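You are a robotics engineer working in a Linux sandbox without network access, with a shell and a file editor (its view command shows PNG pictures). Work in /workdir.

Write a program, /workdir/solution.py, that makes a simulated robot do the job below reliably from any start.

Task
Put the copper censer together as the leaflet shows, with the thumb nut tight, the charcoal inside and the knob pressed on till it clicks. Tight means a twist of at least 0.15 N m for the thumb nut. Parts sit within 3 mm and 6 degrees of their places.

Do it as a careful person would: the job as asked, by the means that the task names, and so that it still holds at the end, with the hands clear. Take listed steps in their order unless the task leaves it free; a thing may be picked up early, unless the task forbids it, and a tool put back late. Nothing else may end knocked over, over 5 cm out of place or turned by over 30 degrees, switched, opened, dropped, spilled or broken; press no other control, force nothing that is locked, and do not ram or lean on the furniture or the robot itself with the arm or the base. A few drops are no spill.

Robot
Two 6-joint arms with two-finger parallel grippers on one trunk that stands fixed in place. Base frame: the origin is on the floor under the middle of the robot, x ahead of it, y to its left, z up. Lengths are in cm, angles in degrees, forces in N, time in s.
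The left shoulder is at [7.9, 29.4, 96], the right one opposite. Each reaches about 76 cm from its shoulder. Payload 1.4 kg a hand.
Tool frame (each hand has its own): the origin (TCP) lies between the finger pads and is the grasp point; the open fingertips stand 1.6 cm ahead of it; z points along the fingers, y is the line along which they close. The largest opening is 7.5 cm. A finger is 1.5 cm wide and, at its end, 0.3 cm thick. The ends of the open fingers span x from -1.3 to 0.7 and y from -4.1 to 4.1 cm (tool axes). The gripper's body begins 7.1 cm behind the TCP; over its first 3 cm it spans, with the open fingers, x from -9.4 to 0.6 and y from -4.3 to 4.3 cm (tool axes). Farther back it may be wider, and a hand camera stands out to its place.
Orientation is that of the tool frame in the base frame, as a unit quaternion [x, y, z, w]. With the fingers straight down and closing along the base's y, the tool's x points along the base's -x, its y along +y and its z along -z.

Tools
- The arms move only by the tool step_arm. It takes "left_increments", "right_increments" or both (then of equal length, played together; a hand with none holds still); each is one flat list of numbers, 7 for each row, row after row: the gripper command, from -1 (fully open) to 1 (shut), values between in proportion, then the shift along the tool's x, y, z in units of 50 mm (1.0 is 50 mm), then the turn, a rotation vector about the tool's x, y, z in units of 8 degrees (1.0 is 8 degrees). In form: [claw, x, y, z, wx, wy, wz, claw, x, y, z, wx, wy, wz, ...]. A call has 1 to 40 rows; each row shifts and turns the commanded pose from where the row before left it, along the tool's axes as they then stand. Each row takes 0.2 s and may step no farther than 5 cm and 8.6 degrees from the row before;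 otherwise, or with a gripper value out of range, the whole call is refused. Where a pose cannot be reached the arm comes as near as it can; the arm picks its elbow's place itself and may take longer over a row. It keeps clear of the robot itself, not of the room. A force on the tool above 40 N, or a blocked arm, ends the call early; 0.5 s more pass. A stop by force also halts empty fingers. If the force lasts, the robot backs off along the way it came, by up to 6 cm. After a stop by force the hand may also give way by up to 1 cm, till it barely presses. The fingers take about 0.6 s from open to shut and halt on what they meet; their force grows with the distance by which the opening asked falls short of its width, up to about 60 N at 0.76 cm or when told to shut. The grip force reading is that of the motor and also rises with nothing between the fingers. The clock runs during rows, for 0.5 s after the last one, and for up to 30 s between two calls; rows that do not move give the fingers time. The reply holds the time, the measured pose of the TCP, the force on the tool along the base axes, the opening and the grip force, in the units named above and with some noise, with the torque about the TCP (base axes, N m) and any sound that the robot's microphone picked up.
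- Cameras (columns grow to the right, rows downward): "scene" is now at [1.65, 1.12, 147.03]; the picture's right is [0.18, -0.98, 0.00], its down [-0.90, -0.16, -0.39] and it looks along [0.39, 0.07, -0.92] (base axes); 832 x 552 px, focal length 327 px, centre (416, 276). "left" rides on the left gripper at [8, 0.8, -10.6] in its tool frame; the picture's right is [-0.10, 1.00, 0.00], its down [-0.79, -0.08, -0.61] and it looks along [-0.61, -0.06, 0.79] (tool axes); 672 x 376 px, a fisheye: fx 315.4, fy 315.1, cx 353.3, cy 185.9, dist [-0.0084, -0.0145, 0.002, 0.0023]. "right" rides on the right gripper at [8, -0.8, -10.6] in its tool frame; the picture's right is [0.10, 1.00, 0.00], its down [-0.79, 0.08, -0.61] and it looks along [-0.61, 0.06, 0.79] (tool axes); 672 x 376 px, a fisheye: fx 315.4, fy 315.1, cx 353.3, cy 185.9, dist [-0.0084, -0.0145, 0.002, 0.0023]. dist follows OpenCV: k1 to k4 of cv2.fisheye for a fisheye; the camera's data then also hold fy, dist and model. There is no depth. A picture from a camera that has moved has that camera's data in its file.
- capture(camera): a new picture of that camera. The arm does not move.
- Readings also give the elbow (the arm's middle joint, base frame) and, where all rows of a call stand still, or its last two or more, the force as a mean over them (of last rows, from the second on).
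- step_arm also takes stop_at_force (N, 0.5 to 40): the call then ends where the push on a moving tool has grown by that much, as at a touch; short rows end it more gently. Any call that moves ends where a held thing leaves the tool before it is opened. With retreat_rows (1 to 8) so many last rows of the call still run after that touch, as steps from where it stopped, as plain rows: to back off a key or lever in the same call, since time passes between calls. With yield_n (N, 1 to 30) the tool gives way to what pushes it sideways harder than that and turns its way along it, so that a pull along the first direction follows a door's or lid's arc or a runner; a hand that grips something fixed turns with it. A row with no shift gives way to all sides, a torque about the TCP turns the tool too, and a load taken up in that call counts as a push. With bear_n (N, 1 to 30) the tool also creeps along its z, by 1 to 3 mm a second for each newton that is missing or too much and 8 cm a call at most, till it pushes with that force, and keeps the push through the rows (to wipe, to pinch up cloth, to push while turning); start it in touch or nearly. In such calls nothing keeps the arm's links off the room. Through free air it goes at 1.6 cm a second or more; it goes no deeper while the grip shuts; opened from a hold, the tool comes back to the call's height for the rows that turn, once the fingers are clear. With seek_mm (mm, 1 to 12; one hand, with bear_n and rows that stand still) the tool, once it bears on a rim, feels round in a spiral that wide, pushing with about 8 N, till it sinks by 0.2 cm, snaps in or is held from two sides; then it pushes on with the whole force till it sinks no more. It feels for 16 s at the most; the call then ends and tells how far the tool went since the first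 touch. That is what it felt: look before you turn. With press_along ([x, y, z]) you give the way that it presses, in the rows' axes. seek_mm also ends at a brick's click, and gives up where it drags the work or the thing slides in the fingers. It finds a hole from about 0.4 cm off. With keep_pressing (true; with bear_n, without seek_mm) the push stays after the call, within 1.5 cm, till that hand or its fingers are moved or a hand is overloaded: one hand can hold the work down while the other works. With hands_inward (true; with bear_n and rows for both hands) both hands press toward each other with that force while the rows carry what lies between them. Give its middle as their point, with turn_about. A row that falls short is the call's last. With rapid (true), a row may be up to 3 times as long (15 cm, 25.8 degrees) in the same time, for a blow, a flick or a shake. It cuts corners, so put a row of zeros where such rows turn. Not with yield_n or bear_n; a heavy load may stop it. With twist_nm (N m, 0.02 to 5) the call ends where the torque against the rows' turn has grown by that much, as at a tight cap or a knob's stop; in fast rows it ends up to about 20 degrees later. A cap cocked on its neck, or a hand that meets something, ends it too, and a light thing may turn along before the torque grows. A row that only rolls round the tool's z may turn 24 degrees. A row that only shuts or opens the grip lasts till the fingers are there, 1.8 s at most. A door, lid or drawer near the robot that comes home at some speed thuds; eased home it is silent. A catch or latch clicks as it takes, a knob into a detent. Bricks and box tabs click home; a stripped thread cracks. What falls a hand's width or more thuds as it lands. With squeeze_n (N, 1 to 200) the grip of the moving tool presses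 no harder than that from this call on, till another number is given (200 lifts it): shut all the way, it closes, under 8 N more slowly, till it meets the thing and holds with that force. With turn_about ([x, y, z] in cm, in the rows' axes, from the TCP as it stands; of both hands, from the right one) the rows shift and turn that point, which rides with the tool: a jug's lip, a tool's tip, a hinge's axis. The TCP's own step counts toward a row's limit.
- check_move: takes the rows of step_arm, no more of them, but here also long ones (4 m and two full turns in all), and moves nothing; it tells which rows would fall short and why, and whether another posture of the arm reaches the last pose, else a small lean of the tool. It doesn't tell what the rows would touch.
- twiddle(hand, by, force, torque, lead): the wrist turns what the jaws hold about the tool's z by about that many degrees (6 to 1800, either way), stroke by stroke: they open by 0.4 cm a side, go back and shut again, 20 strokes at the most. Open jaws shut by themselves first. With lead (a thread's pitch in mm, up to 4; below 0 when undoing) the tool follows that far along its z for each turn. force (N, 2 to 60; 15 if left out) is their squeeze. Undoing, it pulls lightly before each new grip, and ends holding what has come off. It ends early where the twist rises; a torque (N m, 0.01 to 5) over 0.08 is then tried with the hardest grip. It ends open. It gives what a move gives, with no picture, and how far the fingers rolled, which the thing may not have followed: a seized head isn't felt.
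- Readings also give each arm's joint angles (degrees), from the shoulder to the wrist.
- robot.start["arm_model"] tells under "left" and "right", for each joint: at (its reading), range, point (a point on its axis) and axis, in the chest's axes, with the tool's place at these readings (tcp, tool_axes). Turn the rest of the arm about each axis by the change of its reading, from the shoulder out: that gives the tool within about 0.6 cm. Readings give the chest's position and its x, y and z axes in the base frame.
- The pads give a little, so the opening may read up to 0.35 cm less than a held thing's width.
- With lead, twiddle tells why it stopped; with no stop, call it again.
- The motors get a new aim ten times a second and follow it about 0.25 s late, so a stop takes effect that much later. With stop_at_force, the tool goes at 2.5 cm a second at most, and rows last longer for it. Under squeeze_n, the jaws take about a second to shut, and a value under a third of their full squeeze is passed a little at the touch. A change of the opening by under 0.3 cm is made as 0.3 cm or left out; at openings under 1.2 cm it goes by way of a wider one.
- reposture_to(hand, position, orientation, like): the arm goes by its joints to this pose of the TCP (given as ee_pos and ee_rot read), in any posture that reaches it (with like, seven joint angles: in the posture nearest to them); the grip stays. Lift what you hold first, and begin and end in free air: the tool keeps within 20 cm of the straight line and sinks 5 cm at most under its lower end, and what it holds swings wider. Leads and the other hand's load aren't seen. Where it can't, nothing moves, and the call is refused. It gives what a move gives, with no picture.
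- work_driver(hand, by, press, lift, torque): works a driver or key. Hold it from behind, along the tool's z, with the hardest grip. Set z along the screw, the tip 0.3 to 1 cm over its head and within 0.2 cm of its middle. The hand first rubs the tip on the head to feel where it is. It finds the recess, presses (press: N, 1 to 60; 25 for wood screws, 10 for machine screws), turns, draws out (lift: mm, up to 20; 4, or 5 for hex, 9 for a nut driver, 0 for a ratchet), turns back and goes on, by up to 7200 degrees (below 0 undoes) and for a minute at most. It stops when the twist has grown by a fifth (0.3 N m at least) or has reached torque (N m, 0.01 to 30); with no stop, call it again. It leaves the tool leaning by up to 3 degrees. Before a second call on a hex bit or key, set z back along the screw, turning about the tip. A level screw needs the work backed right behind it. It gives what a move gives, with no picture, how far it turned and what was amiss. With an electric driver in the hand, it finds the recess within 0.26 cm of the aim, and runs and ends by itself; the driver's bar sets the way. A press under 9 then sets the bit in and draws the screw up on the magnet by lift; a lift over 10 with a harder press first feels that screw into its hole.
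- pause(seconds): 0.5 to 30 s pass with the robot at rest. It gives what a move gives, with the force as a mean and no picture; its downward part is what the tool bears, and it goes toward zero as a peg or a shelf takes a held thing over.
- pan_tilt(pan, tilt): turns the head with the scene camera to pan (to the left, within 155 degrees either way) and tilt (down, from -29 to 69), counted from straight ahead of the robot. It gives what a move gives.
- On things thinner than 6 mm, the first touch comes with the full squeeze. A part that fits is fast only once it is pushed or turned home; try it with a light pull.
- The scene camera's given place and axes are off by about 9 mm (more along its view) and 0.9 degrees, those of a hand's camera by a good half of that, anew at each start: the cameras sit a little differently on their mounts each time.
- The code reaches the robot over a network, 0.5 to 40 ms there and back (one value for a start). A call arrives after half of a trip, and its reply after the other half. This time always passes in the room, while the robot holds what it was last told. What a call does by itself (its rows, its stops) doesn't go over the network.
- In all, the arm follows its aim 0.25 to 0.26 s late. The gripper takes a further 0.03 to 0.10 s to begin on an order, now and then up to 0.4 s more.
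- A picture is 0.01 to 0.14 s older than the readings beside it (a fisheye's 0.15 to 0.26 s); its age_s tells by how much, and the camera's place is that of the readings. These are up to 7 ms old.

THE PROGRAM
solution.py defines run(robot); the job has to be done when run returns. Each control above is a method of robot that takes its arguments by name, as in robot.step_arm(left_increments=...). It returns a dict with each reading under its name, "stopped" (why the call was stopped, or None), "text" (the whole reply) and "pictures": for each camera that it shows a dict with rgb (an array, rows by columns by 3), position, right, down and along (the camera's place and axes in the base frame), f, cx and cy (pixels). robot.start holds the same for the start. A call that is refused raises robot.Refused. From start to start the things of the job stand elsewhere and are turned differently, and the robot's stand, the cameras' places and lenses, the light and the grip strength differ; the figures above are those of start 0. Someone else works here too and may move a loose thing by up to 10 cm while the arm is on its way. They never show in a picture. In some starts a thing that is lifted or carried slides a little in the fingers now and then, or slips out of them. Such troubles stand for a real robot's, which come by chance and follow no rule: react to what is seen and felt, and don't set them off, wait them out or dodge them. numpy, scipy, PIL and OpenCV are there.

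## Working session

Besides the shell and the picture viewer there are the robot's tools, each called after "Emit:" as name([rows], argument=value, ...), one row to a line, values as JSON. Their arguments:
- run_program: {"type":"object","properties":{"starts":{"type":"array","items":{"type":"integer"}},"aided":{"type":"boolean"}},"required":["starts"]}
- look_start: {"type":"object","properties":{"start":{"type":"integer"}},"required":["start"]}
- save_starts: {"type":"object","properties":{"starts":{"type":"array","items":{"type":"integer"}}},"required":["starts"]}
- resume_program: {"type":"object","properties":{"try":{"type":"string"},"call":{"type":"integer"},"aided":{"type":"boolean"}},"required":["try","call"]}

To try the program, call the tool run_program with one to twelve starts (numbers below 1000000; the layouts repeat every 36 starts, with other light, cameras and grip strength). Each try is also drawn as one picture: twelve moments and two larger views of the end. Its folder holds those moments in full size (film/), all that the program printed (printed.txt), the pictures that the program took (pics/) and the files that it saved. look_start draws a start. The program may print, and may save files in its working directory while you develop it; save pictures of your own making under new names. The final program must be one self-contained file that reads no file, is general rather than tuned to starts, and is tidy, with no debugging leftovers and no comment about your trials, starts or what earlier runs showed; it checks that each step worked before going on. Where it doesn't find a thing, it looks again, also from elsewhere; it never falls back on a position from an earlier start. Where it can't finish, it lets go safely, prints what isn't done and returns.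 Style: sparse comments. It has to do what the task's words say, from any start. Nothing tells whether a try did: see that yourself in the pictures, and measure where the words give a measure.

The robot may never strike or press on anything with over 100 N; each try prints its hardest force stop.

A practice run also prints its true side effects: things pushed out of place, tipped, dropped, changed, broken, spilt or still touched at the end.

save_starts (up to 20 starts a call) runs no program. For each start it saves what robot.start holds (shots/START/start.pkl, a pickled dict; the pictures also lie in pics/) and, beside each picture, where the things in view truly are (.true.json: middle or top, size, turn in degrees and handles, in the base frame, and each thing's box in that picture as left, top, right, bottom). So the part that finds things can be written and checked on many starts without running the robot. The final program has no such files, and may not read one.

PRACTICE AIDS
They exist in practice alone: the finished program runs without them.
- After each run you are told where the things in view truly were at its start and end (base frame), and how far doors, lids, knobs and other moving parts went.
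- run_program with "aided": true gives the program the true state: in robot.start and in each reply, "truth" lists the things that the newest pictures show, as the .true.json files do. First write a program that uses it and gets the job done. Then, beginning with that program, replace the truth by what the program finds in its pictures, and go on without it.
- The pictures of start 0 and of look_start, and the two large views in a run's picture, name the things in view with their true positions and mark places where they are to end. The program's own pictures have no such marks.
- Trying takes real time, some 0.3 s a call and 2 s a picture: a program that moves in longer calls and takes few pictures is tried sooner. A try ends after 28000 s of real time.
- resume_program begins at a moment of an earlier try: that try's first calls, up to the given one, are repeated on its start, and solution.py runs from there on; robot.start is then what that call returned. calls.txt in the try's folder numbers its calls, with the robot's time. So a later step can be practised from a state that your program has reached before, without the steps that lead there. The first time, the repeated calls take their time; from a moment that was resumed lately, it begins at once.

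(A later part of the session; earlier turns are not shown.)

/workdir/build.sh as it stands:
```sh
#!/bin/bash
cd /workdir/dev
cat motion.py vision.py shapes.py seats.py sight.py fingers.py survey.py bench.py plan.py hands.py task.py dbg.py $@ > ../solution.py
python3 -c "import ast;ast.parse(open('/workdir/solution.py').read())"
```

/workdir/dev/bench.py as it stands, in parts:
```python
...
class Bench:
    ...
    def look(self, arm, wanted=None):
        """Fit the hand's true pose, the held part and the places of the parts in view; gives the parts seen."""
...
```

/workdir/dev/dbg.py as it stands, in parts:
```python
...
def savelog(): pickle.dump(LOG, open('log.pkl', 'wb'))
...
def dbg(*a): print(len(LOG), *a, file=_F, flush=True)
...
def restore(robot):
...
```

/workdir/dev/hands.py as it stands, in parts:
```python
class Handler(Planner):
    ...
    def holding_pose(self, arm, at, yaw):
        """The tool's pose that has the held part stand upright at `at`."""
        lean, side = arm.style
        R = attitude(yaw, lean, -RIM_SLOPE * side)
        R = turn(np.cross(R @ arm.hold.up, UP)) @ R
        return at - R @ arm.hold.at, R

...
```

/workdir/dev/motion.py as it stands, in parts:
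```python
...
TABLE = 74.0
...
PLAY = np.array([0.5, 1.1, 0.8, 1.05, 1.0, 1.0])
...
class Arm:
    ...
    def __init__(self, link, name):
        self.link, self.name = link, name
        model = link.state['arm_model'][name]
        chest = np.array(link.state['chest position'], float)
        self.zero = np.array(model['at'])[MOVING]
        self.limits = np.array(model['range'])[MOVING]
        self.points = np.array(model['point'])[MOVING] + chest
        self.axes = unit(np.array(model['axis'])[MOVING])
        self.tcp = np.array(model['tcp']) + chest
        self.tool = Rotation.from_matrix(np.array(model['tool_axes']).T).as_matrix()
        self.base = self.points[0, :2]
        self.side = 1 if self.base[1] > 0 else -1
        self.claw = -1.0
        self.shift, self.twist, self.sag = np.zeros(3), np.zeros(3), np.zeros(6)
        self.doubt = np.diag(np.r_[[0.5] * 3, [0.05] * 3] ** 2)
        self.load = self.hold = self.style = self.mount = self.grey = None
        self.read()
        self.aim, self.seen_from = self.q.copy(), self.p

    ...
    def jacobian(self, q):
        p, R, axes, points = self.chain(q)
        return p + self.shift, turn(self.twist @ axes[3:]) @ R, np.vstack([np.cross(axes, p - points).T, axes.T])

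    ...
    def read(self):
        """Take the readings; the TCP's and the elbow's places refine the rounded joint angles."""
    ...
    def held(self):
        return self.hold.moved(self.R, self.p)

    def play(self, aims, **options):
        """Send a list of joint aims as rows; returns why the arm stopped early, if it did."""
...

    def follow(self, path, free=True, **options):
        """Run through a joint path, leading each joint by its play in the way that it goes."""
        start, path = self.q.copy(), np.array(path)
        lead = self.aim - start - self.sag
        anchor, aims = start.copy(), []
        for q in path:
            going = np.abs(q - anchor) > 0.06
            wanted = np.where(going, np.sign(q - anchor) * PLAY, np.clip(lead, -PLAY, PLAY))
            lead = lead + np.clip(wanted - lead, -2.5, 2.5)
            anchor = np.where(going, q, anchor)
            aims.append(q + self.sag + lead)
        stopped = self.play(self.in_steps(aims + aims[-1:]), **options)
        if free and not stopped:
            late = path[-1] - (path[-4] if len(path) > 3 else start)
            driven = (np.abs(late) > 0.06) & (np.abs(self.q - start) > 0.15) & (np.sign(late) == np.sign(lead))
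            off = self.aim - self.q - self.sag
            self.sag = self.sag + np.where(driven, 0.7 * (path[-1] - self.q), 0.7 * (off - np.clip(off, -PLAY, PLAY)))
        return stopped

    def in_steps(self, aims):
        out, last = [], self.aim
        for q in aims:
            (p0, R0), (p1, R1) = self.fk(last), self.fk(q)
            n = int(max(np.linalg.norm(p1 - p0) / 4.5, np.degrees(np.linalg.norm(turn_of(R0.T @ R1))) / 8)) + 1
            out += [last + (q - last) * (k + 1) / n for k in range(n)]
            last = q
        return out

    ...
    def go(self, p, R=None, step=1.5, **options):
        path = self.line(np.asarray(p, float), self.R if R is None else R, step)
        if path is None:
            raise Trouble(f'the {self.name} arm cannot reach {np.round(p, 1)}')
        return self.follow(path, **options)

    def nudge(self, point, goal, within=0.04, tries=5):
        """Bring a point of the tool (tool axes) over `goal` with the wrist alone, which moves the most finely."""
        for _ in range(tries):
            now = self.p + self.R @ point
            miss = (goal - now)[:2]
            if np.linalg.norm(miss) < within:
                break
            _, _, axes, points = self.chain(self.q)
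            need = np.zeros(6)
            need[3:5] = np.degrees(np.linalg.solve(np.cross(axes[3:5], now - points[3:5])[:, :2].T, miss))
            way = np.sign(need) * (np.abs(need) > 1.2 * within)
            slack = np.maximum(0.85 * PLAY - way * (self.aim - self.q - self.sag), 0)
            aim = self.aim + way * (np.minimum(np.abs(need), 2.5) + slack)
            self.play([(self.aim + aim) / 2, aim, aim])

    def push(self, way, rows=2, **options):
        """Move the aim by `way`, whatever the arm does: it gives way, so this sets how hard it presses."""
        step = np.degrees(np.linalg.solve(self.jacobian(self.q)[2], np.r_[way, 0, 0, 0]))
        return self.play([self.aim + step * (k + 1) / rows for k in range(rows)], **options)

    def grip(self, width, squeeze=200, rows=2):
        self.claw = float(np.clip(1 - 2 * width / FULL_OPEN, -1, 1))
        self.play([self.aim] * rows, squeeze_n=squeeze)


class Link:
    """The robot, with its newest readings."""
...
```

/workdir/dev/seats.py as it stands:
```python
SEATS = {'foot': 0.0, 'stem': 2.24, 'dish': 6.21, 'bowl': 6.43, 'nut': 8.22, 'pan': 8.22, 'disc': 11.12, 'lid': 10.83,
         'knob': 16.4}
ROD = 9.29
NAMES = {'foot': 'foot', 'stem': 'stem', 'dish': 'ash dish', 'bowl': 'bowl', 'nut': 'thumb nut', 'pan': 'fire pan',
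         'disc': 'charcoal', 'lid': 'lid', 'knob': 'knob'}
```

```bash
cd /workdir; grep -v -e search -e ' fit ' -e ' hold ' runs/013_start32/dbg.txt | sed -e 's/LOOK.*held/LOOK held/' | cut -c1-420
```

```text
63 up pt [-0.33  0.24  3.58] aim-q [ 0.45  0.42 -0.65  0.2   0.99  1.01] F [-4.2, 4.5, -3.0]
64   steady pt [ 0.3  -0.31  1.38] aim-q [-0.41  0.59  1.42 -1.33 -0.62 -0.73] F [1.2, -2.0, 1.4]
65 up pt [-0.24  0.07  3.5 ] aim-q [ 0.32  0.67 -0.58  0.43  0.84  0.57] F [-3.7, 4.9, -3.8]
66   steady pt [ 0.23 -0.28  1.34] aim-q [-0.49  0.73  1.67 -1.49 -0.59 -0.94] F [-2.1, -0.1, 1.5]
67 up pt [-0.25  0.01  3.46] aim-q [ 0.21  0.79 -0.36  0.42  0.91  0.64] F [-5.3, 5.4, -3.3]
68   steady pt [0.53 0.09 1.27] aim-q [-0.35 -1.22  1.54 -1.31  0.73 -0.77] F [4.4, -5.3, 1.0]
69 up pt [-0.26  0.11  3.46] aim-q [ 0.31  0.8  -0.27  0.29 -0.77  0.77] F [-4.5, 5.8, -2.0]
70   steady pt [ 0.37 -0.27  1.43] aim-q [ 0.25 -1.15  1.85 -1.38  0.95 -0.76] F [4.5, -3.7, 1.7]
71 up pt [-0.47  0.08  3.29] aim-q [ 0.25  0.84 -0.46  0.35 -0.39  0.61] F [-5.7, 5.1, -1.9]
72   steady pt [ 0.35 -0.05  1.23] aim-q [ 0.26 -1.1   1.32 -1.22  1.02 -0.67] F [4.3, -4.2, 1.1]
73 up pt [-0.53  0.25  2.96] aim-q [ 0.25  0.91 -1.67  0.91 -0.42  0.81] F [-4.8, 4.6, -2.5]
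74   steady pt [ 0.56 -0.25  1.71] aim-q [ 0.21 -1.06  1.45 -1.32  0.91 -0.5 ] F [4.9, -2.9, 1.4]
76 LOOK held stem at [39.48 -3.55 86.01] up [0.51 0.13] tilt 0.5/2 err [-0.    0.25  0.1 ] rel-foot est [-0.1   0.15] err [0.02 0.06]
77   landed pt [ 0.68 -0.21  0.29] aim-q [ 0.09  1.55  0.68 -0.82  0.9  -0.65] F [-0.8, -0.4, 1.3]
78   ! step_arm stopped in row 3 (left hand): it sank and bears again, or is held from two sides; the commanded pose is now the measured one {'the left tool went since the first touch': [0.9, -0.96, -1.15], 'stopped in row 3 (left hand)': 'it sank and bears again, or is held from two sides; the commanded pose is now the measured one'}
78 t: 156.5 | left_ee_pos: [41.39, -4.34, 86.06] | left_ee_rot: [0.39, 0.909, -0.06, 0.13] | left_wrist_force: [-2.1, 0.4, 0.1] | left_mean force: [-0.33, -0.02, 5.45] | left_ft_torque: [0.0, -0.01, -0.01] | left_gripper_width: 2.67 | left_gripper_force: 17.3 | left_joint angles: [44.0, 48.4, 0.0, 62.5, 52.7, 88.8, -2.3] | left_elbow: [21.63, 14.9, 113.5] | right_ee_pos: [20.1, -49.65, 100.05] | right_ee_rot: [0.456,
78   sought pt [ 1.97 -1.34 -1.14] aim-q [-0.21 -0.2  -0.26 -0.1   0.29 -0.04] F [-2.1, 0.4, 0.1]
79 LOOK held stem at [41.47 -5.09 82.23] up [-3.35  3.8 ] tilt 5.1/36 err [ 0.66 -0.26 -0.6 ] rel-foot est [ 1.73 -1.46] err [ 0.51 -0.53]
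80   out pt [ 1.3  -0.84  1.51] aim-q [ 0.1   1.3  -0.65 -1.08  0.35  0.67] F [-6.4, 6.8, -1.7]
82 LOOK held stem at [39.52 -3.12 85.76] up [ 1.22 -1.74] tilt 2.1/44 err [ 0.46 -0.28 -0.55] rel-foot est [-0.09  0.61] err [ 0.45 -0.45]
83   landed pt [-0.29  0.46 -0.42] aim-q [ 0.05 -2.52  1.72 -3.01 -0.92  0.66] F [7.1, -5.6, 0.1]
85 LOOK held stem at [39.18 -3.35 86.44] up [ 0.62 -0.54] tilt 0.8/42 err [ 0.5  -0.27 -0.67] rel-foot est [-0.45  0.42] err [ 0.47 -0.4 ]
86   landed pt [-0.1  -0.21  0.05] aim-q [ 0.11  0.53  1.57 -3.02  0.54  0.6 ] F [1.3, -1.0, 1.2]
87   ! step_arm stopped in row 3 (left hand): it sank and bears again, or is held from two sides; the commanded pose is now the measured one {'the left tool went since the first touch': [-0.44, 0.44, -0.73], 'stopped in row 3 (left hand)': 'it sank and bears again, or is held from two sides; the commanded pose is now the measured one'}
87 t: 174.6 | left_ee_pos: [38.73, -2.75, 84.9] | left_ee_rot: [0.379, 0.921, -0.032, 0.083] | left_wrist_force: [0.6, 0.3, 0.9] | left_mean force: [0.77, -0.37, 4.33] | left_ft_torque: [-0.01, -0.02, 0.02] | left_gripper_width: 2.67 | left_gripper_force: 16.4 | left_joint angles: [45.1, 47.8, 0.0, 65.9, 56.0, 90.3, 0.3] | left_elbow: [21.18, 14.7, 113.7] | right_ee_pos: [20.09, -49.66, 100.05] | right_ee_rot: [0.457
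87   sought pt [-1.01  0.7  -2.36] aim-q [-0.21 -1.26  1.22 -2.65  0.39  0.35] F [0.6, 0.3, 0.9]
88 LOOK held stem at [38.62 -3.12 80.88] up [ 0.24 -1.27] tilt 1.3/43 err [ 0.53 -0.27 -0.73] rel-foot est [-1.01  0.55] err [ 0.5  -0.49]
89   out pt [-1.2   0.79  0.24] aim-q [-0.66 -3.42  0.55 -1.89 -0.47 -0.21] F [-0.1, -2.1, -2.1]
91 LOOK held stem at [39.68 -3.62 86.4 ] up [0.2  0.25] tilt 0.3/42 err [ 0.69 -0.22 -0.61] rel-foot est [-0.06 -0.06] err [ 0.55 -0.55]
92   landed pt [ 0.02 -0.47 -0.33] aim-q [ 0.09  0.26  1.16 -2.94  0.98 -0.59] F [1.9, -0.7, 2.3]
```

```bash
cd /workdir; cat > /tmp/c.py <<'E'
import pickle,sys,numpy as np
np.set_printoptions(precision=2, suppress=True, linewidth=200, formatter={'float':lambda x:f'{x:6.2f}'})
log=[l for l in pickle.load(open(f'/workdir/runs/012_start32/log.pkl','rb')) if l]
for l in log[:44]:
    r=l['reply']; s=l['arms']['left']
    print(f"{r['t']:.1f}", np.array(r['left_joint angles'])[[0,1,3,4,5,6]], s['q'], 'a-q',(s['aim']-s['q'])[1:4],'F',np.array(r['left_wrist_force']), 'R', l['arms']['right']['q'][1:4])
print(log[0]['reply'].keys())
E
python3 /tmp/c.py
```

```text
114.6 [ 44.30  48.80  49.40  71.10  89.40  -0.50] [ 44.27  48.83  49.39  71.08  89.42  -0.47] a-q [  0.51  -0.77   0.36] F [ -4.40   5.40  -1.90] R [ -8.75 107.08  68.35]
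115.4 [ 44.30  48.70  49.30  71.20  89.60  -0.30] [ 44.32  48.75  49.30  71.18  89.59  -0.33] a-q [  0.59  -0.48   0.26] F [ -1.40   1.50   0.40] R [ -8.76 107.09  68.37]
116.1 [ 44.40  48.90  48.70  71.80  89.70  -0.20] [ 44.36  48.90  48.71  71.76  89.73  -0.22] a-q [  0.44   0.31  -0.32] F [ -4.50   6.10  -2.40] R [ -8.75 107.10  68.36]
116.8 [ 44.40  48.80  48.80  71.80  89.70  -0.20] [ 44.36  48.84  48.83  71.79  89.71  -0.22] a-q [  0.50   0.39  -0.35] F [ -2.20   2.10  -0.30] R [ -8.75 107.10  68.36]
117.6 [ 44.50  48.70  49.10  71.70  89.70  -0.20] [ 44.46  48.70  49.06  71.70  89.70  -0.18] a-q [  0.64   0.36  -0.27] F [  3.10  -2.40   1.70] R [ -8.75 107.10  68.36]
118.3 [ 44.50  48.80  49.20  71.80  89.80  -0.10] [ 44.47  48.79  49.18  71.78  89.78  -0.11] a-q [  0.55   0.44  -0.35] F [ -0.40   1.60   0.40] R [ -8.76 107.11  68.37]
119.1 [ 44.50  48.70  49.20  71.70  89.80  -0.10] [ 44.46  48.75  49.24  71.74  89.77  -0.06] a-q [  0.59   0.58  -0.30] F [  0.20  -0.10   0.60] R [ -8.76 107.11  68.37]
119.8 [ 44.50  48.80  49.20  71.80  89.80  -0.10] [ 44.48  48.79  49.19  71.79  89.81  -0.11] a-q [  0.55   0.83  -0.35] F [ -1.50   1.40   0.70] R [ -8.76 107.11  68.37]
120.5 [ 44.50  48.70  49.30  71.70  89.80  -0.10] [ 44.49  48.74  49.31  71.72  89.80  -0.11] a-q [  0.60   0.91  -0.28] F [  0.80  -1.10   1.70] R [ -8.76 107.11  68.37]
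121.4 [ 44.50  48.70  49.50  71.70  89.80  -0.10] [ 44.48  48.74  49.50  71.71  89.78  -0.10] a-q [  0.60   0.92  -0.27] F [  2.00  -1.50   1.80] R [ -8.77 107.11  68.39]
122.3 [ 44.50  48.70  50.00  71.70  89.80   0.00] [ 44.48  48.72  49.97  71.69  89.81  -0.03] a-q [  0.62   0.65  -0.25] F [  2.40  -1.30   0.80] R [ -8.77 107.11  68.39]
123.1 [ 44.50  48.80  49.90  71.70  89.80   0.00] [ 44.48  48.78  49.90  71.72  89.81  -0.03] a-q [  0.56   0.92  -0.28] F [ -1.20   0.90   0.70] R [ -8.76 107.12  68.38]
123.8 [ 44.50  48.70  50.00  71.70  89.80   0.00] [ 44.47  48.74  50.00  71.71  89.80  -0.03] a-q [  0.60   1.02  -0.27] F [  3.10  -2.00   2.10] R [ -8.78 107.16  68.36]
124.5 [ 44.50  48.80  50.00  71.80  89.80  -0.10] [ 44.46  48.81  50.00  71.78  89.78  -0.10] a-q [  0.53   1.22  -0.34] F [ -2.30   1.90  -0.40] R [ -8.82 107.19  68.36]
125.3 [ 44.50  48.80  50.10  71.80  89.80  -0.10] [ 44.47  48.79  50.07  71.77  89.78  -0.10] a-q [  0.55   1.35  -0.33] F [ -0.50   0.90   0.70] R [ -8.82 107.19  68.36]
126.0 [ 44.50  48.70  50.60  71.70  89.80  -0.10] [ 44.50  48.72  50.58  71.70  89.79  -0.09] a-q [  0.62   1.05  -0.26] F [  2.30  -1.90   1.60] R [ -8.82 107.19  68.36]
126.8 [ 44.50  48.70  50.70  71.80  89.90   0.00] [ 44.52  48.75  50.67  71.74  89.88  -0.01] a-q [  0.59   1.16  -0.30] F [ -0.30   0.50   0.60] R [ -8.82 107.19  68.36]
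127.5 [ 44.50  48.80  50.60  71.80  89.90   0.00] [ 44.53  48.80  50.60  71.78  89.88  -0.01] a-q [  0.54   1.03  -0.34] F [ -0.90   1.10  -0.70] R [ -8.84 107.19  68.39]
128.2 [ 44.50  48.80  50.60  71.80  89.80   0.00] [ 44.50  48.81  50.59  71.78  89.77  -0.01] a-q [  0.53   0.84  -0.34] F [ -2.20   2.60  -1.20] R [ -8.84 107.19  68.39]
129.0 [ 44.50  48.80  50.50  71.90  89.80   0.00] [ 44.49  48.84  50.52  71.87  89.77  -0.01] a-q [  0.50   0.70  -0.43] F [ -2.60   4.20  -1.30] R [ -8.84 107.19  68.39]
129.7 [ 44.50  48.80  50.60  71.80  89.80   0.00] [ 44.50  48.80  50.61  71.81  89.77  -0.02] a-q [  0.54   0.41  -0.37] F [ -0.60   0.20   0.20] R [ -8.83 107.19  68.41]
130.4 [ 44.60  48.80  50.60  71.90  89.80   0.00] [ 44.53  48.81  50.58  71.86  89.79  -0.02] a-q [  0.53   0.24  -0.42] F [ -1.60   2.70  -1.30] R [ -8.83 107.19  68.41]
131.2 [ 44.60  48.80  50.50  71.90  89.80   0.00] [ 44.53  48.84  50.52  71.88  89.78  -0.01] a-q [  0.50   0.10  -0.44] F [ -3.10   3.60  -0.90] R [ -8.83 107.20  68.42]
132.0 [ 44.60  48.90  49.80  72.20  89.80   0.00] [ 44.57  48.96  49.75  72.17  89.81  -0.00] a-q [  0.38   0.68  -0.73] F [ -4.80   5.40  -1.70] R [ -8.87 107.22  68.42]
132.8 [ 44.50  48.90  49.70  72.20  89.80   0.00] [ 44.54  48.97  49.68  72.17  89.81  -0.01] a-q [  0.37   0.55  -0.74] F [ -6.30   6.80  -2.40] R [ -8.87 107.22  68.42]
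133.5 [ 44.60  48.90  49.50  72.20  89.90   0.00] [ 44.59  48.95  49.45  72.20  89.90   0.00] a-q [  0.39   0.57  -0.76] F [ -4.50   5.30  -2.60] R [ -8.87 107.23  68.41]
134.4 [ 44.60  49.00  48.90  72.30  89.90   0.00] [ 44.62  49.03  48.89  72.30  89.91   0.01] a-q [  0.31   0.93  -0.86] F [ -5.90   6.10  -2.70] R [ -8.87 107.23  68.41]
135.1 [ 44.60  49.00  48.90  72.30  89.80   0.00] [ 44.59  49.04  48.88  72.30  89.80   0.01] a-q [  0.30   0.74  -0.86] F [ -5.40   5.80  -2.20] R [ -8.88 107.23  68.42]
135.9 [ 44.60  49.00  48.60  72.30  89.80   0.00] [ 44.59  49.02  48.56  72.28  89.81   0.00] a-q [  0.32   0.86  -0.84] F [ -4.50   4.60  -1.90] R [ -8.88 107.23  68.42]
136.7 [ 44.60  49.00  48.50  72.30  89.80   0.00] [ 44.59  49.04  48.50  72.29  89.83  -0.01] a-q [  0.30   0.73  -0.85] F [ -4.40   3.20  -1.40] R [ -8.88 107.23  68.42]
137.4 [ 44.60  49.00  48.50  72.30  89.80   0.00] [ 44.59  49.04  48.48  72.28  89.83  -0.01] a-q [  0.30   0.54  -0.84] F [ -4.60   5.10  -2.30] R [ -8.88 107.23  68.42]
138.1 [ 44.60  48.90  48.70  72.10  89.80   0.10] [ 44.59  48.91  48.69  72.07  89.81   0.06] a-q [  0.43   0.13  -0.63] F [  0.30   0.10  -0.70] R [ -8.88 107.23  68.42]
138.9 [ 44.60  49.00  48.60  72.20  89.80   0.10] [ 44.58  49.01  48.54  72.17  89.79   0.10] a-q [  0.33   0.08  -0.73] F [ -1.70   3.50   0.20] R [ -8.88 107.24  68.43]
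139.6 [ 44.60  49.00  48.40  72.20  89.80   0.10] [ 44.62  49.05  48.42  72.21  89.80   0.07] a-q [  0.29   0.00  -0.77] F [ -4.60   5.50  -2.00] R [ -8.88 107.24  68.43]
140.3 [ 44.60  49.00  47.90  72.20  89.80   0.10] [ 44.63  49.05  47.89  72.19  89.78   0.11] a-q [  0.29   0.33  -0.75] F [ -3.70   3.70  -1.50] R [ -8.88 107.24  68.43]
141.1 [ 44.60  49.00  47.90  72.20  89.80   0.20] [ 44.64  49.04  47.88  72.18  89.78   0.18] a-q [  0.30   0.14  -0.74] F [ -3.50   4.50  -1.10] R [ -8.90 107.28  68.41]
141.8 [ 44.60  49.10  47.80  72.20  89.80   0.10] [ 44.63  49.09  47.78  72.20  89.77   0.11] a-q [  0.25   0.04  -0.76] F [ -3.50   3.90  -2.10] R [ -8.90 107.28  68.41]
142.6 [ 44.60  49.00  47.90  72.20  89.80   0.10] [ 44.63  49.04  47.87  72.17  89.78   0.11] a-q [  0.50  -0.04  -0.73] F [ -1.90   2.40  -0.80] R [ -8.89 107.26  68.46]
143.3 [ 44.60  49.00  48.00  72.00  89.80   0.10] [ 44.63  49.00  47.96  72.01  89.79   0.11] a-q [  0.74  -0.13  -0.57] F [  0.10   0.00   0.50] R [ -8.90 107.26  68.47]
144.1 [ 44.60  49.10  47.80  72.00  89.80   0.10] [ 44.61  49.09  47.78  71.99  89.81   0.10] a-q [  0.85   0.04  -0.56] F [ -4.30   4.70  -0.80] R [ -8.90 107.27  68.47]
144.8 [ 44.60  49.10  47.80  72.00  89.80   0.10] [ 44.63  49.10  47.79  72.00  89.80   0.11] a-q [  1.04   0.04  -0.56] F [ -2.70   2.40  -0.20] R [ -8.90 107.27  68.47]
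145.5 [ 44.60  49.00  48.00  71.70  89.80   0.10] [ 44.61  49.03  47.96  71.69  89.79   0.10] a-q [  1.31  -0.14  -0.25] F [  0.40  -1.40   1.30] R [ -8.90 107.27  68.47]
146.3 [ 44.60  49.10  47.90  71.70  89.80   0.10] [ 44.59  49.08  47.87  71.69  89.81   0.09] a-q [  1.46  -0.05  -0.25] F [ -1.20   0.60   0.20] R [ -8.90 107.26  68.47]
147.0 [ 44.60  49.00  48.00  71.60  89.80   0.10] [ 44.59  49.04  47.98  71.59  89.81   0.09] a-q [  1.70  -0.16  -0.15] F [  0.30   0.40   1.80] R [ -8.88 107.28  68.47]
dict_keys(['stopped', 'text', 't', 'left_ee_pos', 'left_ee_rot', 'left_wrist_force', 'left_ft_torque', 'left_gripper_width', 'left_gripper_force', 'left_joint angles', 'left_elbow', 'right_ee_pos', 'right_ee_rot', 'right_wrist_force', 'right_ft_torque', 'right_gripper_width', 'right_gripper_force', 'right_joint angles', 'right_elbow', "left joints allow a turn about the tool's z of", 'chest position', 'chest axes', 'head pan, tilt', 'truth'])
```

```bash
cd /workdir; cat > /tmp/d.py <<'E'
exec(open('/workdir/dev/lib.py').read())
np.set_printoptions(precision=2, suppress=True, linewidth=200, formatter={'float':lambda x:f'{x:6.2f}'})
class Rb: pass
rb=Rb(); rb.start=pickle.load(open('/workdir/shots/32/start.pkl','rb'))
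L=Link(rb); arm=L.arms[0]
log=[l for l in pickle.load(open(f'/workdir/runs/012_start32/log.pkl','rb')) if l]
for i,l in enumerate(log[:125]):
    r=l['reply']; s=l['arms']['left']
    J=arm.jacobian(s['q'])[2]
    tau=-(J[:3].T@np.array(r['left_wrist_force'])/100+J[3:].T@np.array(r['left_ft_torque']))
    if i<58 or i>76: print(i,'q',s['q'][1:5],'a-q',(s['aim']-s['q'])[1:5],'tau',tau[1:5])
E
python3 /tmp/d.py
```

```text
0 q [ 48.83  49.39  71.08  89.42] a-q [  0.51  -0.77   0.36   0.99] tau [ -1.11  -1.94  -1.63  -0.07]
1 q [ 48.75  49.30  71.18  89.59] a-q [  0.59  -0.48   0.26   0.81] tau [  0.13  -0.31  -0.46   0.03]
2 q [ 48.90  48.71  71.76  89.73] a-q [  0.44   0.31  -0.32   0.68] tau [ -1.38  -2.20  -1.80  -0.17]
3 q [ 48.84  48.83  71.79  89.71] a-q [  0.50   0.39  -0.35   0.69] tau [ -0.22  -0.69  -0.69   0.05]
4 q [ 48.70  49.06  71.70  89.70] a-q [  0.64   0.36  -0.27   0.71] tau [  0.89   1.23   0.90  -0.03]
5 q [ 48.79  49.18  71.78  89.78] a-q [  0.55   0.44  -0.35   0.63] tau [  0.06  -0.26  -0.40  -0.10]
6 q [ 48.75  49.24  71.74  89.77] a-q [  0.59   0.58  -0.30   0.63] tau [  0.27   0.19   0.04   0.06]
7 q [ 48.79  49.19  71.79  89.81] a-q [  0.55   0.83  -0.35   0.60] tau [  0.24  -0.26  -0.49   0.04]
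8 q [ 48.74  49.31  71.72  89.80] a-q [  0.60   0.91  -0.28   0.60] tau [  0.80   0.70   0.31   0.06]
9 q [ 48.74  49.50  71.71  89.78] a-q [  0.60   0.92  -0.27   0.63] tau [  0.88   0.96   0.57  -0.03]
10 q [ 48.72  49.97  71.69  89.81] a-q [  0.62   0.65  -0.25   0.59] tau [  0.47   0.77   0.62  -0.10]
11 q [ 48.78  49.90  71.72  89.81] a-q [  0.56   0.92  -0.28   0.59] tau [  0.18  -0.22  -0.43   0.09]
12 q [ 48.74  50.00  71.71  89.80] a-q [  0.60   1.02  -0.27   0.60] tau [  1.08   1.29   0.85  -0.11]
13 q [ 48.81  50.00  71.78  89.78] a-q [  0.53   1.22  -0.34   0.62] tau [ -0.28  -0.72  -0.68   0.06]
14 q [ 48.79  50.07  71.77  89.78] a-q [  0.55   1.35  -0.33   0.62] tau [  0.24  -0.08  -0.27  -0.02]
15 q [ 48.72  50.58  71.70  89.79] a-q [  0.62   1.05  -0.26   0.61] tau [  0.87   1.07   0.73   0.02]
16 q [ 48.75  50.67  71.74  89.88] a-q [  0.59   1.16  -0.30   0.52] tau [  0.25   0.03  -0.13   0.01]
17 q [ 48.80  50.60  71.78  89.88] a-q [  0.54   1.03  -0.34   0.52] tau [ -0.33  -0.43  -0.28   0.01]
18 q [ 48.81  50.59  71.78  89.77] a-q [  0.53   0.84  -0.34   0.63] tau [ -0.66  -1.01  -0.78  -0.02]
19 q [ 48.84  50.52  71.87  89.77] a-q [  0.50   0.70  -0.43   0.63] tau [ -0.77  -1.34  -1.11  -0.15]
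20 q [ 48.80  50.61  71.81  89.77] a-q [  0.54   0.41  -0.37   0.63] tau [  0.07  -0.07  -0.13   0.10]
21 q [ 48.81  50.58  71.86  89.79] a-q [  0.53   0.24  -0.42   0.62] tau [ -0.75  -1.01  -0.75  -0.12]
22 q [ 48.84  50.52  71.88  89.78] a-q [  0.50   0.10  -0.44   0.62] tau [ -0.63  -1.27  -1.14  -0.03]
23 q [ 48.96  49.75  72.17  89.81] a-q [  0.38   0.68  -0.73   0.59] tau [ -1.04  -1.96  -1.69  -0.04]
24 q [ 48.97  49.68  72.17  89.81] a-q [  0.37   0.55  -0.74   0.59] tau [ -1.48  -2.60  -2.21  -0.03]
25 q [ 48.95  49.45  72.20  89.90] a-q [  0.39   0.57  -0.76   0.51] tau [ -1.45  -2.14  -1.65  -0.05]
26 q [ 49.03  48.89  72.30  89.91] a-q [  0.31   0.93  -0.86   0.50] tau [ -1.55  -2.48  -2.02   0.01]
27 q [ 49.04  48.88  72.30  89.80] a-q [  0.30   0.74  -0.86   0.60] tau [ -1.29  -2.22  -1.87  -0.02]
28 q [ 49.02  48.56  72.28  89.81] a-q [  0.32   0.86  -0.84   0.59] tau [ -1.09  -1.82  -1.52   0.02]
29 q [ 49.04  48.50  72.29  89.83] a-q [  0.30   0.73  -0.85   0.58] tau [ -0.86  -1.51  -1.31   0.18]
30 q [ 49.04  48.48  72.28  89.83] a-q [  0.30   0.54  -0.84   0.58] tau [ -1.31  -2.04  -1.65  -0.04]
31 q [ 48.91  48.69  72.07  89.81] a-q [  0.43   0.13  -0.63   0.59] tau [ -0.33  -0.17   0.01  -0.01]
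32 q [ 49.01  48.54  72.17  89.79] a-q [  0.33   0.08  -0.73   0.61] tau [ -0.09  -0.76  -0.91  -0.15]
33 q [ 49.05  48.42  72.21  89.80] a-q [  0.29   0.00  -0.77   0.61] tau [ -1.23  -2.07  -1.76  -0.07]
34 q [ 49.05  47.89  72.19  89.78] a-q [  0.29   0.33  -0.75   0.63] tau [ -0.91  -1.51  -1.30   0.01]
35 q [ 49.04  47.88  72.18  89.78] a-q [  0.30   0.14  -0.74   0.62] tau [ -0.72  -1.48  -1.38  -0.08]
36 q [ 49.09  47.78  72.20  89.77] a-q [  0.25   0.04  -0.76   0.63] tau [ -1.16  -1.64  -1.28  -0.06]
37 q [ 49.04  47.87  72.17  89.78] a-q [  0.50  -0.04  -0.73   0.63] tau [ -0.50  -0.87  -0.76  -0.02]
38 q [ 49.00  47.96  72.01  89.79] a-q [  0.74  -0.13  -0.57   0.61] tau [  0.20   0.11  -0.01  -0.01]
39 q [ 49.09  47.78  71.99  89.81] a-q [  0.85   0.04  -0.56   0.59] tau [ -0.57  -1.51  -1.50  -0.04]
40 q [ 49.10  47.79  72.00  89.80] a-q [  1.04   0.04  -0.56   0.60] tau [ -0.23  -0.82  -0.88   0.06]
41 q [ 49.03  47.96  71.69  89.79] a-q [  1.31  -0.14  -0.25   0.61] tau [  0.56   0.52   0.24   0.15]
42 q [ 49.08  47.87  71.69  89.81] a-q [  1.46  -0.05  -0.25   0.59] tau [  0.01  -0.25  -0.34   0.12]
43 q [ 49.04  47.98  71.59  89.81] a-q [  1.70  -0.16  -0.15   0.59] tau [  0.76   0.39  -0.07  -0.05]
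44 q [ 50.05  47.71  71.78  89.81] a-q [  0.89   0.11  -0.35   0.59] tau [ -1.57  -2.22  -1.71  -0.13]
45 q [ 49.98  47.89  71.68  89.81] a-q [  1.16  -0.06  -0.24   0.59] tau [  0.22  -0.22  -0.44   0.00]
46 q [ 49.91  48.37  71.29  89.78] a-q [  1.43  -0.55   0.15   0.62] tau [  0.92   0.76   0.31   0.17]
47 q [ 49.94  48.33  71.32  89.80] a-q [  1.60  -0.50   0.12   0.60] tau [  0.31   0.26   0.09  -0.10]
48 q [ 49.93  48.40  71.29  89.78] a-q [  1.81  -0.57   0.15   0.62] tau [  0.91   0.68   0.20  -0.01]
49 q [ 50.75  48.07  71.49  89.86] a-q [  1.19  -0.25  -0.05   0.55] tau [ -1.01  -1.92  -1.73  -0.04]
50 q [ 50.73  48.16  71.39  89.85] a-q [  1.41  -0.34   0.05   0.55] tau [ -0.76  -1.42  -1.28   0.14]
51 q [ 50.74  48.17  71.38  89.86] a-q [  1.60  -0.34   0.05   0.54] tau [ -0.45  -1.11  -1.11  -0.00]
52 q [ 50.66  48.31  71.31  89.88] a-q [  1.88  -0.49   0.13   0.53] tau [  0.68   0.18  -0.27  -0.02]
53 q [ 51.60  48.04  71.44  89.94] a-q [  1.14  -0.21   0.00   0.47] tau [ -1.68  -2.38  -1.84  -0.03]
54 q [ 51.57  48.09  71.39  89.91] a-q [  1.37  -0.27   0.05   0.49] tau [ -0.49  -1.14  -1.10   0.13]
55 q [ 51.49  48.27  71.28  89.93] a-q [  1.65  -0.44   0.16   0.48] tau [  0.60   0.27  -0.08   0.06]
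56 q [ 52.12  48.00  71.52  89.94] a-q [  1.22  -0.17  -0.08   0.46] tau [ -0.94  -1.90  -1.74  -0.01]
57 q [ 52.23  48.10  71.52  89.89] a-q [  0.91  -0.28  -0.08   0.52] tau [ -0.17  -0.40  -0.40   0.17]
77 q [ 51.94  47.19  71.85  89.82] a-q [ -2.60   0.63  -0.61   0.58] tau [ -1.01  -0.50   0.09  -0.09]
78 q [ 51.99  47.01  71.87  89.80] a-q [ -2.65   0.82  -0.83   0.60] tau [ -1.16  -0.93  -0.37   0.08]
79 q [ 51.87  47.17  71.79  89.90] a-q [ -2.53   0.66  -0.95   0.50] tau [ -0.33   0.50   0.88   0.10]
80 q [ 51.69  47.26  71.49  89.81] a-q [ -2.35   0.56  -0.86   0.60] tau [  0.41   1.42   1.51  -0.08]
81 q [ 51.59  47.19  71.40  89.81] a-q [ -2.25   0.64  -0.97   0.60] tau [ -0.04   0.97   1.24  -0.05]
82 q [ 51.63  47.09  71.47  89.78] a-q [ -2.29   0.73  -1.23   0.62] tau [ -0.88  -0.18   0.39   0.13]
83 q [ 51.39  47.34  70.76  89.81] a-q [ -2.05   0.49  -0.72   0.59] tau [  1.29   2.38   2.12  -0.02]
84 q [ 51.33  47.27  70.59  89.80] a-q [ -1.99   0.55  -0.75   0.60] tau [  1.26   1.98   1.63  -0.14]
85 q [ 51.36  47.21  70.60  89.81] a-q [ -2.02   0.61  -0.97   0.59] tau [ -0.05   0.70   0.91   0.13]
86 q [ 51.35  47.20  70.61  89.81] a-q [ -2.01   0.62  -1.17   0.59] tau [ -0.38   0.41   0.76   0.02]
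87 q [ 51.32  47.20  70.52  89.80] a-q [ -1.98   0.62  -1.28   0.60] tau [  0.51   1.05   0.97  -0.18]
88 q [ 51.23  47.38  69.67  89.90] a-q [ -1.89   0.45  -0.63   0.51] tau [  0.74   1.84   1.81  -0.03]
89 q [ 51.23  47.37  69.57  89.91] a-q [ -1.89   0.45  -0.73   0.49] tau [  1.09   2.12   1.93  -0.09]
90 q [ 51.22  47.64  68.97  89.83] a-q [ -1.88   0.19  -0.33   0.58] tau [  1.33   2.53   2.28   0.08]
91 q [ 51.25  47.56  68.97  89.83] a-q [ -1.91   0.27  -0.53   0.58] tau [ -0.04   0.93   1.19   0.07]
92 q [ 51.16  47.69  68.70  89.80] a-q [ -1.82   0.13  -0.46   0.60] tau [  0.96   2.25   2.18   0.20]
93 q [ 51.03  48.02  68.40  89.81] a-q [ -1.69  -0.20   0.04   0.60] tau [  1.62   2.88   2.54  -0.02]
94 q [ 51.04  47.98  68.37  89.83] a-q [ -1.70  -0.16   0.26   0.58] tau [  0.86   2.00   1.94  -0.16]
95 q [ 51.00  48.09  68.40  89.81] a-q [ -1.66  -0.26   0.44   0.60] tau [  0.94   2.20   2.13   0.10]
96 q [ 51.04  47.98  68.49  89.92] a-q [ -1.70  -0.16   0.55   0.48] tau [  0.44   1.43   1.53   0.12]
97 q [ 51.05  47.96  68.57  89.90] a-q [ -1.71  -0.14   0.67   0.50] tau [  0.13   0.73   0.88   0.05]
98 q [ 50.99  48.07  68.51  89.88] a-q [ -1.65  -0.25   0.93   0.53] tau [  1.04   1.98   1.83  -0.10]
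99 q [ 50.97  48.10  68.51  89.88] a-q [ -1.63  -0.28   1.13   0.52] tau [  1.03   2.23   2.13   0.14]
100 q [ 51.08  47.87  69.48  89.88] a-q [ -1.74  -0.05   0.35   0.52] tau [ -0.73  -0.55  -0.19   0.06]
101 q [ 51.04  47.92  69.61  89.88] a-q [ -1.70  -0.10   0.42   0.52] tau [ -0.60   0.18   0.66  -0.02]
102 q [ 51.00  47.98  69.60  89.87] a-q [ -1.66  -0.15   0.64   0.53] tau [ -0.03   0.83   1.10   0.03]
103 q [ 50.97  48.00  69.59  89.92] a-q [ -1.63  -0.18   0.85   0.49] tau [  0.15   1.02   1.20   0.03]
104 q [ 50.90  48.10  69.56  89.93] a-q [ -1.56  -0.27   1.08   0.47] tau [  1.04   1.92   1.71  -0.07]
105 q [ 51.01  47.89  70.49  89.88] a-q [ -1.67  -0.07   0.34   0.52] tau [ -0.64  -0.23   0.16   0.07]
106 q [ 50.92  48.06  70.49  89.88] a-q [ -1.58  -0.23   0.55   0.52] tau [  0.57   1.30   1.26   0.03]
107 q [ 50.88  48.08  70.49  89.88] a-q [ -1.54  -0.26   0.74   0.52] tau [  0.15   1.23   1.45  -0.08]
108 q [ 50.91  48.00  70.57  89.88] a-q [ -1.57  -0.18   0.87   0.52] tau [  0.02   1.15   1.47  -0.14]
109 q [ 50.91  48.00  70.58  89.89] a-q [ -1.57  -0.17   0.86   0.72] tau [ -0.11   0.96   1.33   0.11]
110 q [ 50.97  47.87  71.28  89.99] a-q [ -1.63  -0.05   0.16   0.81] tau [ -0.75  -0.35   0.11   0.15]
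111 q [ 50.97  47.86  71.37  89.97] a-q [ -1.63  -0.03   0.07   1.03] tau [ -0.98  -0.51   0.05  -0.12]
112 q [ 50.88  48.00  71.30  90.30] a-q [ -1.54  -0.17   0.13   0.91] tau [ -0.28   0.40   0.71   0.02]
113 q [ 50.87  47.98  71.29  90.38] a-q [ -1.53  -0.16   0.15   1.02] tau [ -0.19   0.59   0.90  -0.02]
114 q [ 50.86  48.00  71.26  90.77] a-q [ -1.52  -0.18   0.18   0.83] tau [ -0.19   0.66   0.97   0.06]
115 q [ 50.85  48.03  71.22  90.82] a-q [ -1.51  -0.21   0.22   0.98] tau [ -0.07   0.83   1.10   0.13]
116 q [ 50.84  48.03  71.23  91.15] a-q [ -1.50  -0.21   0.21   0.85] tau [ -0.18   0.79   1.15   0.17]
117 q [ 50.89  47.91  71.30  91.27] a-q [ -1.55  -0.09   0.14   0.93] tau [ -0.68  -0.39   0.01  -0.03]
118 q [ 50.88  47.90  71.30  91.28] a-q [ -1.54  -0.08   0.13   1.12] tau [ -1.02  -0.82  -0.30   0.10]
119 q [ 50.84  47.90  71.28  91.62] a-q [ -1.50  -0.08   0.16   0.98] tau [ -0.15   0.66   0.95  -0.02]
120 q [ 50.84  47.90  71.28  91.62] a-q [ -1.50  -0.08   0.16   1.18] tau [ -0.40   0.14   0.48   0.04]
121 q [ 50.83  47.88  71.28  92.28] a-q [ -1.49  -0.06   0.16   0.72] tau [ -0.58  -0.04   0.37   0.09]
122 q [ 50.84  47.89  71.26  92.40] a-q [ -1.50  -0.07   0.18   0.81] tau [ -0.53  -0.01   0.38  -0.07]
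123 q [ 50.83  47.89  71.27  92.40] a-q [ -1.49  -0.06   0.17   0.60] tau [ -0.34   0.14   0.43  -0.08]
124 q [ 50.83  47.89  71.28  92.30] a-q [ -1.49  -0.06   0.16   0.51] tau [  0.01   0.72   0.90   0.01]
```

```bash
cd /workdir; python3 - <<'E'
s=open('dev/motion.py').read()
a=s.index('    def follow(self, path'); b=s.index('    def in_steps')
s=s[:a]+'''    def follow(self, path, free=True, **options):
        """Run through a joint path, leading each joint by its play in the way that it goes."""
        start, begun, path = self.q.copy(), self.p, np.array(path)
        idle = np.abs(path - start).max(0) < 0.15
        lead = self.aim - start - self.sag
        anchor, aims = start.copy(), []
        for q in path:
            going = np.abs(q - anchor) > 0.06
            wanted = np.where(going, np.sign(q - anchor) * self.slack, np.clip(lead, -self.slack, self.slack))
            lead = lead + np.clip(wanted * ~idle - lead, -2.5, 2.5)
            anchor = np.where(going, q, anchor)
            aims.append(np.where(idle, start, q) + self.sag + lead)
        stopped = self.play(self.in_steps(aims + aims[-1:]), **options)
        if free and not stopped:
            late = path[-1] - (path[-4] if len(path) > 3 else start)
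            driven = ~idle & (np.abs(late) > 0.15) & (np.sign(late) == np.sign(lead))
            off = self.aim - self.q - self.sag
            miss = np.where(driven, path[-1] - self.q, off - np.clip(off, -1.3 * self.slack, 1.3 * self.slack))
            share = np.where(driven, np.clip(np.linalg.norm(self.p - begun) / 15, 0.2, 0.7), 0.7)
            self.sag = self.sag + (0.7 + share) / 2 * miss
            self.slack = np.clip(self.slack + np.sign(lead) * (0.7 - share) / 2 * miss, 0.55 * PLAY, 1.6 * PLAY)
        return stopped

'''+s[b:]
a=s.index('    def nudge(self'); b=s.index('    def push(self')
s=s[:a]+'''    def turns_to(self, point, goal):
        """The turns of the shoulder and the wrist alone that bring a point of the tool (tool axes) to `goal`."""
        q = self.q.copy()
        for _ in range(4):
            p, R, J = self.jacobian(q)
            J = J[:3] + np.cross(J[3:].T, R @ point).T
            q[[1, 3, 4]] += np.degrees(np.linalg.solve(J[:, [1, 3, 4]], goal - p - R @ point))
        return q - self.q

    def nudge(self, point, goal, within=0.05, tries=6):
        """Set the wrist so that the shoulder alone will lower a point to `goal`. A run-up makes joints stop truly."""
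        for done in range(tries):
            need = self.turns_to(point, goal) * [0, 0, 0, 1, 1, 0]
            need *= np.abs(need) > np.degrees(within / 24)
            if not need.any():
                return done == 0
            back = np.where(np.abs(need) < 1.5, need - 2.0 * (need != 0), 0)
            rows = int(np.abs(need - back).max() / 0.7) + 1
            self.follow([self.q + back * u for u in (0.5, 1, 1) if back.any()]
                        + [self.q + back + (need - back) * min(k / rows, 1) for k in range(1, rows + 2)])
            dbg('      nudge', need[3:5], '->', self.turns_to(point, goal)[3:5], 'slack', self.slack[3:5])
        return False

    def dip(self, depth, free=False):
        """Lower the tool by the shoulder alone, along an arc that the other joints' play cannot spoil."""
        step = np.degrees(-depth / self.jacobian(self.q)[2][2, 1]) * np.eye(6)[1]
        rows = int(abs(depth) / 0.35) + 2
        return self.follow([self.q + step * (k + 1) / rows for k in range(rows)], free)

'''+s[b:]
s=s.replace("self.shift, self.twist, self.sag = np.zeros(3), np.zeros(3), np.zeros(6)","self.shift, self.twist, self.sag, self.slack = np.zeros(3), np.zeros(3), np.zeros(6), PLAY")
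open('dev/motion.py','w').write(s)
E
cat > dev/x4.py <<'E'

def run(robot):
    try:
        B = restore(robot); arm = B.arms[0]; foot = B.parts['foot']; arm.slack = PLAY
        def tip(): return np.r_[foot.at[:2], TABLE + ROD]
        def pt(): return arm.held().at - tip()
        def show(tag): dbg(tag, 'pt', pt(), 'aim-q', arm.aim - arm.q, 'F', B.link.state['left_wrist_force'])
        def to(off, **k): return arm.go(*B.holding_pose(arm, tip() + off, -45), **k)
        arm.grip(0, 200, 4)
        to([0, 0, 3.5], step=0.8); show('up')
        to([0, 0, 1.2], step=0.5); show('hover')
        for k in range(10):
            off = [0, 0.12, 0.2, 0.3, 0.4][k // 2] * np.array([np.cos(k * 1.7), np.sin(k * 1.7), 0])
            B.look(arm)
            arm.nudge(arm.hold.at, tip() + off); show('nudged')
            q = arm.q
            arm.dip(pt()[2] + 0.7); show(f'  dipped {off}'); dbg('     dq', arm.q - q)
            arm.dip(pt()[2] - 1.3, True); show('  lifted')
    except Trouble as e: print('TROUBLE', e); dbg('TROUBLE', e)
    finally: savelog()
E
./build.sh ck.py x4.py
cat > show.sh <<'E'
#!/bin/bash
# show.sh [run glob] : dbg without the noise
d=$(ls -d /workdir/runs/${1:-*} | tail -1); echo $d
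grep -v -e ' search ' -e ' fit ' -e ' hold [01]' $d/dbg.txt | sed -e 's/LOOK \([a-z]*\) .*held/LOOK \1 held/' | cut -c1-${2:-230}
E
chmod +x show.sh
```

```text
(no output)
```

Emit:
resume_program(try="011_start32", call=62, aided=true)

```text
start 32: the program ran to its end; ended at 223 s after 63 calls; force stops 0; side effects: censer stem is still touched; picture: runs/014_start32/film.png
truly, at the start (base frame, cm): onyx censer foot middle [49.3, -2.3, 78.7], turned -26.0 degrees; turned stem middle [37.2, 25.1, 76.0], turned -97.0 degrees; brass ash dish middle [40.1, 10.9, 74.6], turned -162.0 degrees; copper bowl middle [57.2, 16.6, 76.5], turned -3.0 degrees; iron fire pan middle [41.2, -20.0, 75.6], turned 174.0 degrees; charcoal disc middle [51.2, -19.5, 74.6], turned -118.0 degrees; pierced lid middle [55.8, -30.7, 77.2], turned -43.0 degrees; thumb nut middle [34.1, -22.6, 74.7], turned -8.0 degrees; wooden knob middle [48.6, 15.1, 75.2], turned -136.0 degrees
truly, at the end (base frame, cm): onyx censer foot middle [39.6, -3.9, 78.7], turned -20.0 degrees; turned stem middle [39.7, -4.2, 86.3], turned -133.0 degrees; brass ash dish middle [40.1, 10.9, 74.6], turned -162.0 degrees; copper bowl middle [57.2, 16.6, 76.5], turned -3.0 degrees; iron fire pan middle [41.2, -20.0, 75.6], turned 174.0 degrees; charcoal disc middle [51.2, -19.5, 74.6], turned -118.0 degrees; pierced lid middle [55.8, -30.7, 77.2], turned -43.0 degrees; thumb nut middle [34.1, -22.6, 74.7], turned -8.0 degrees; wooden knob middle [48.6, 15.1, 75.2], turned -136.0 degrees; leaflet middle [74.2, -4.0, 87.3], turned -90.0 degrees
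```

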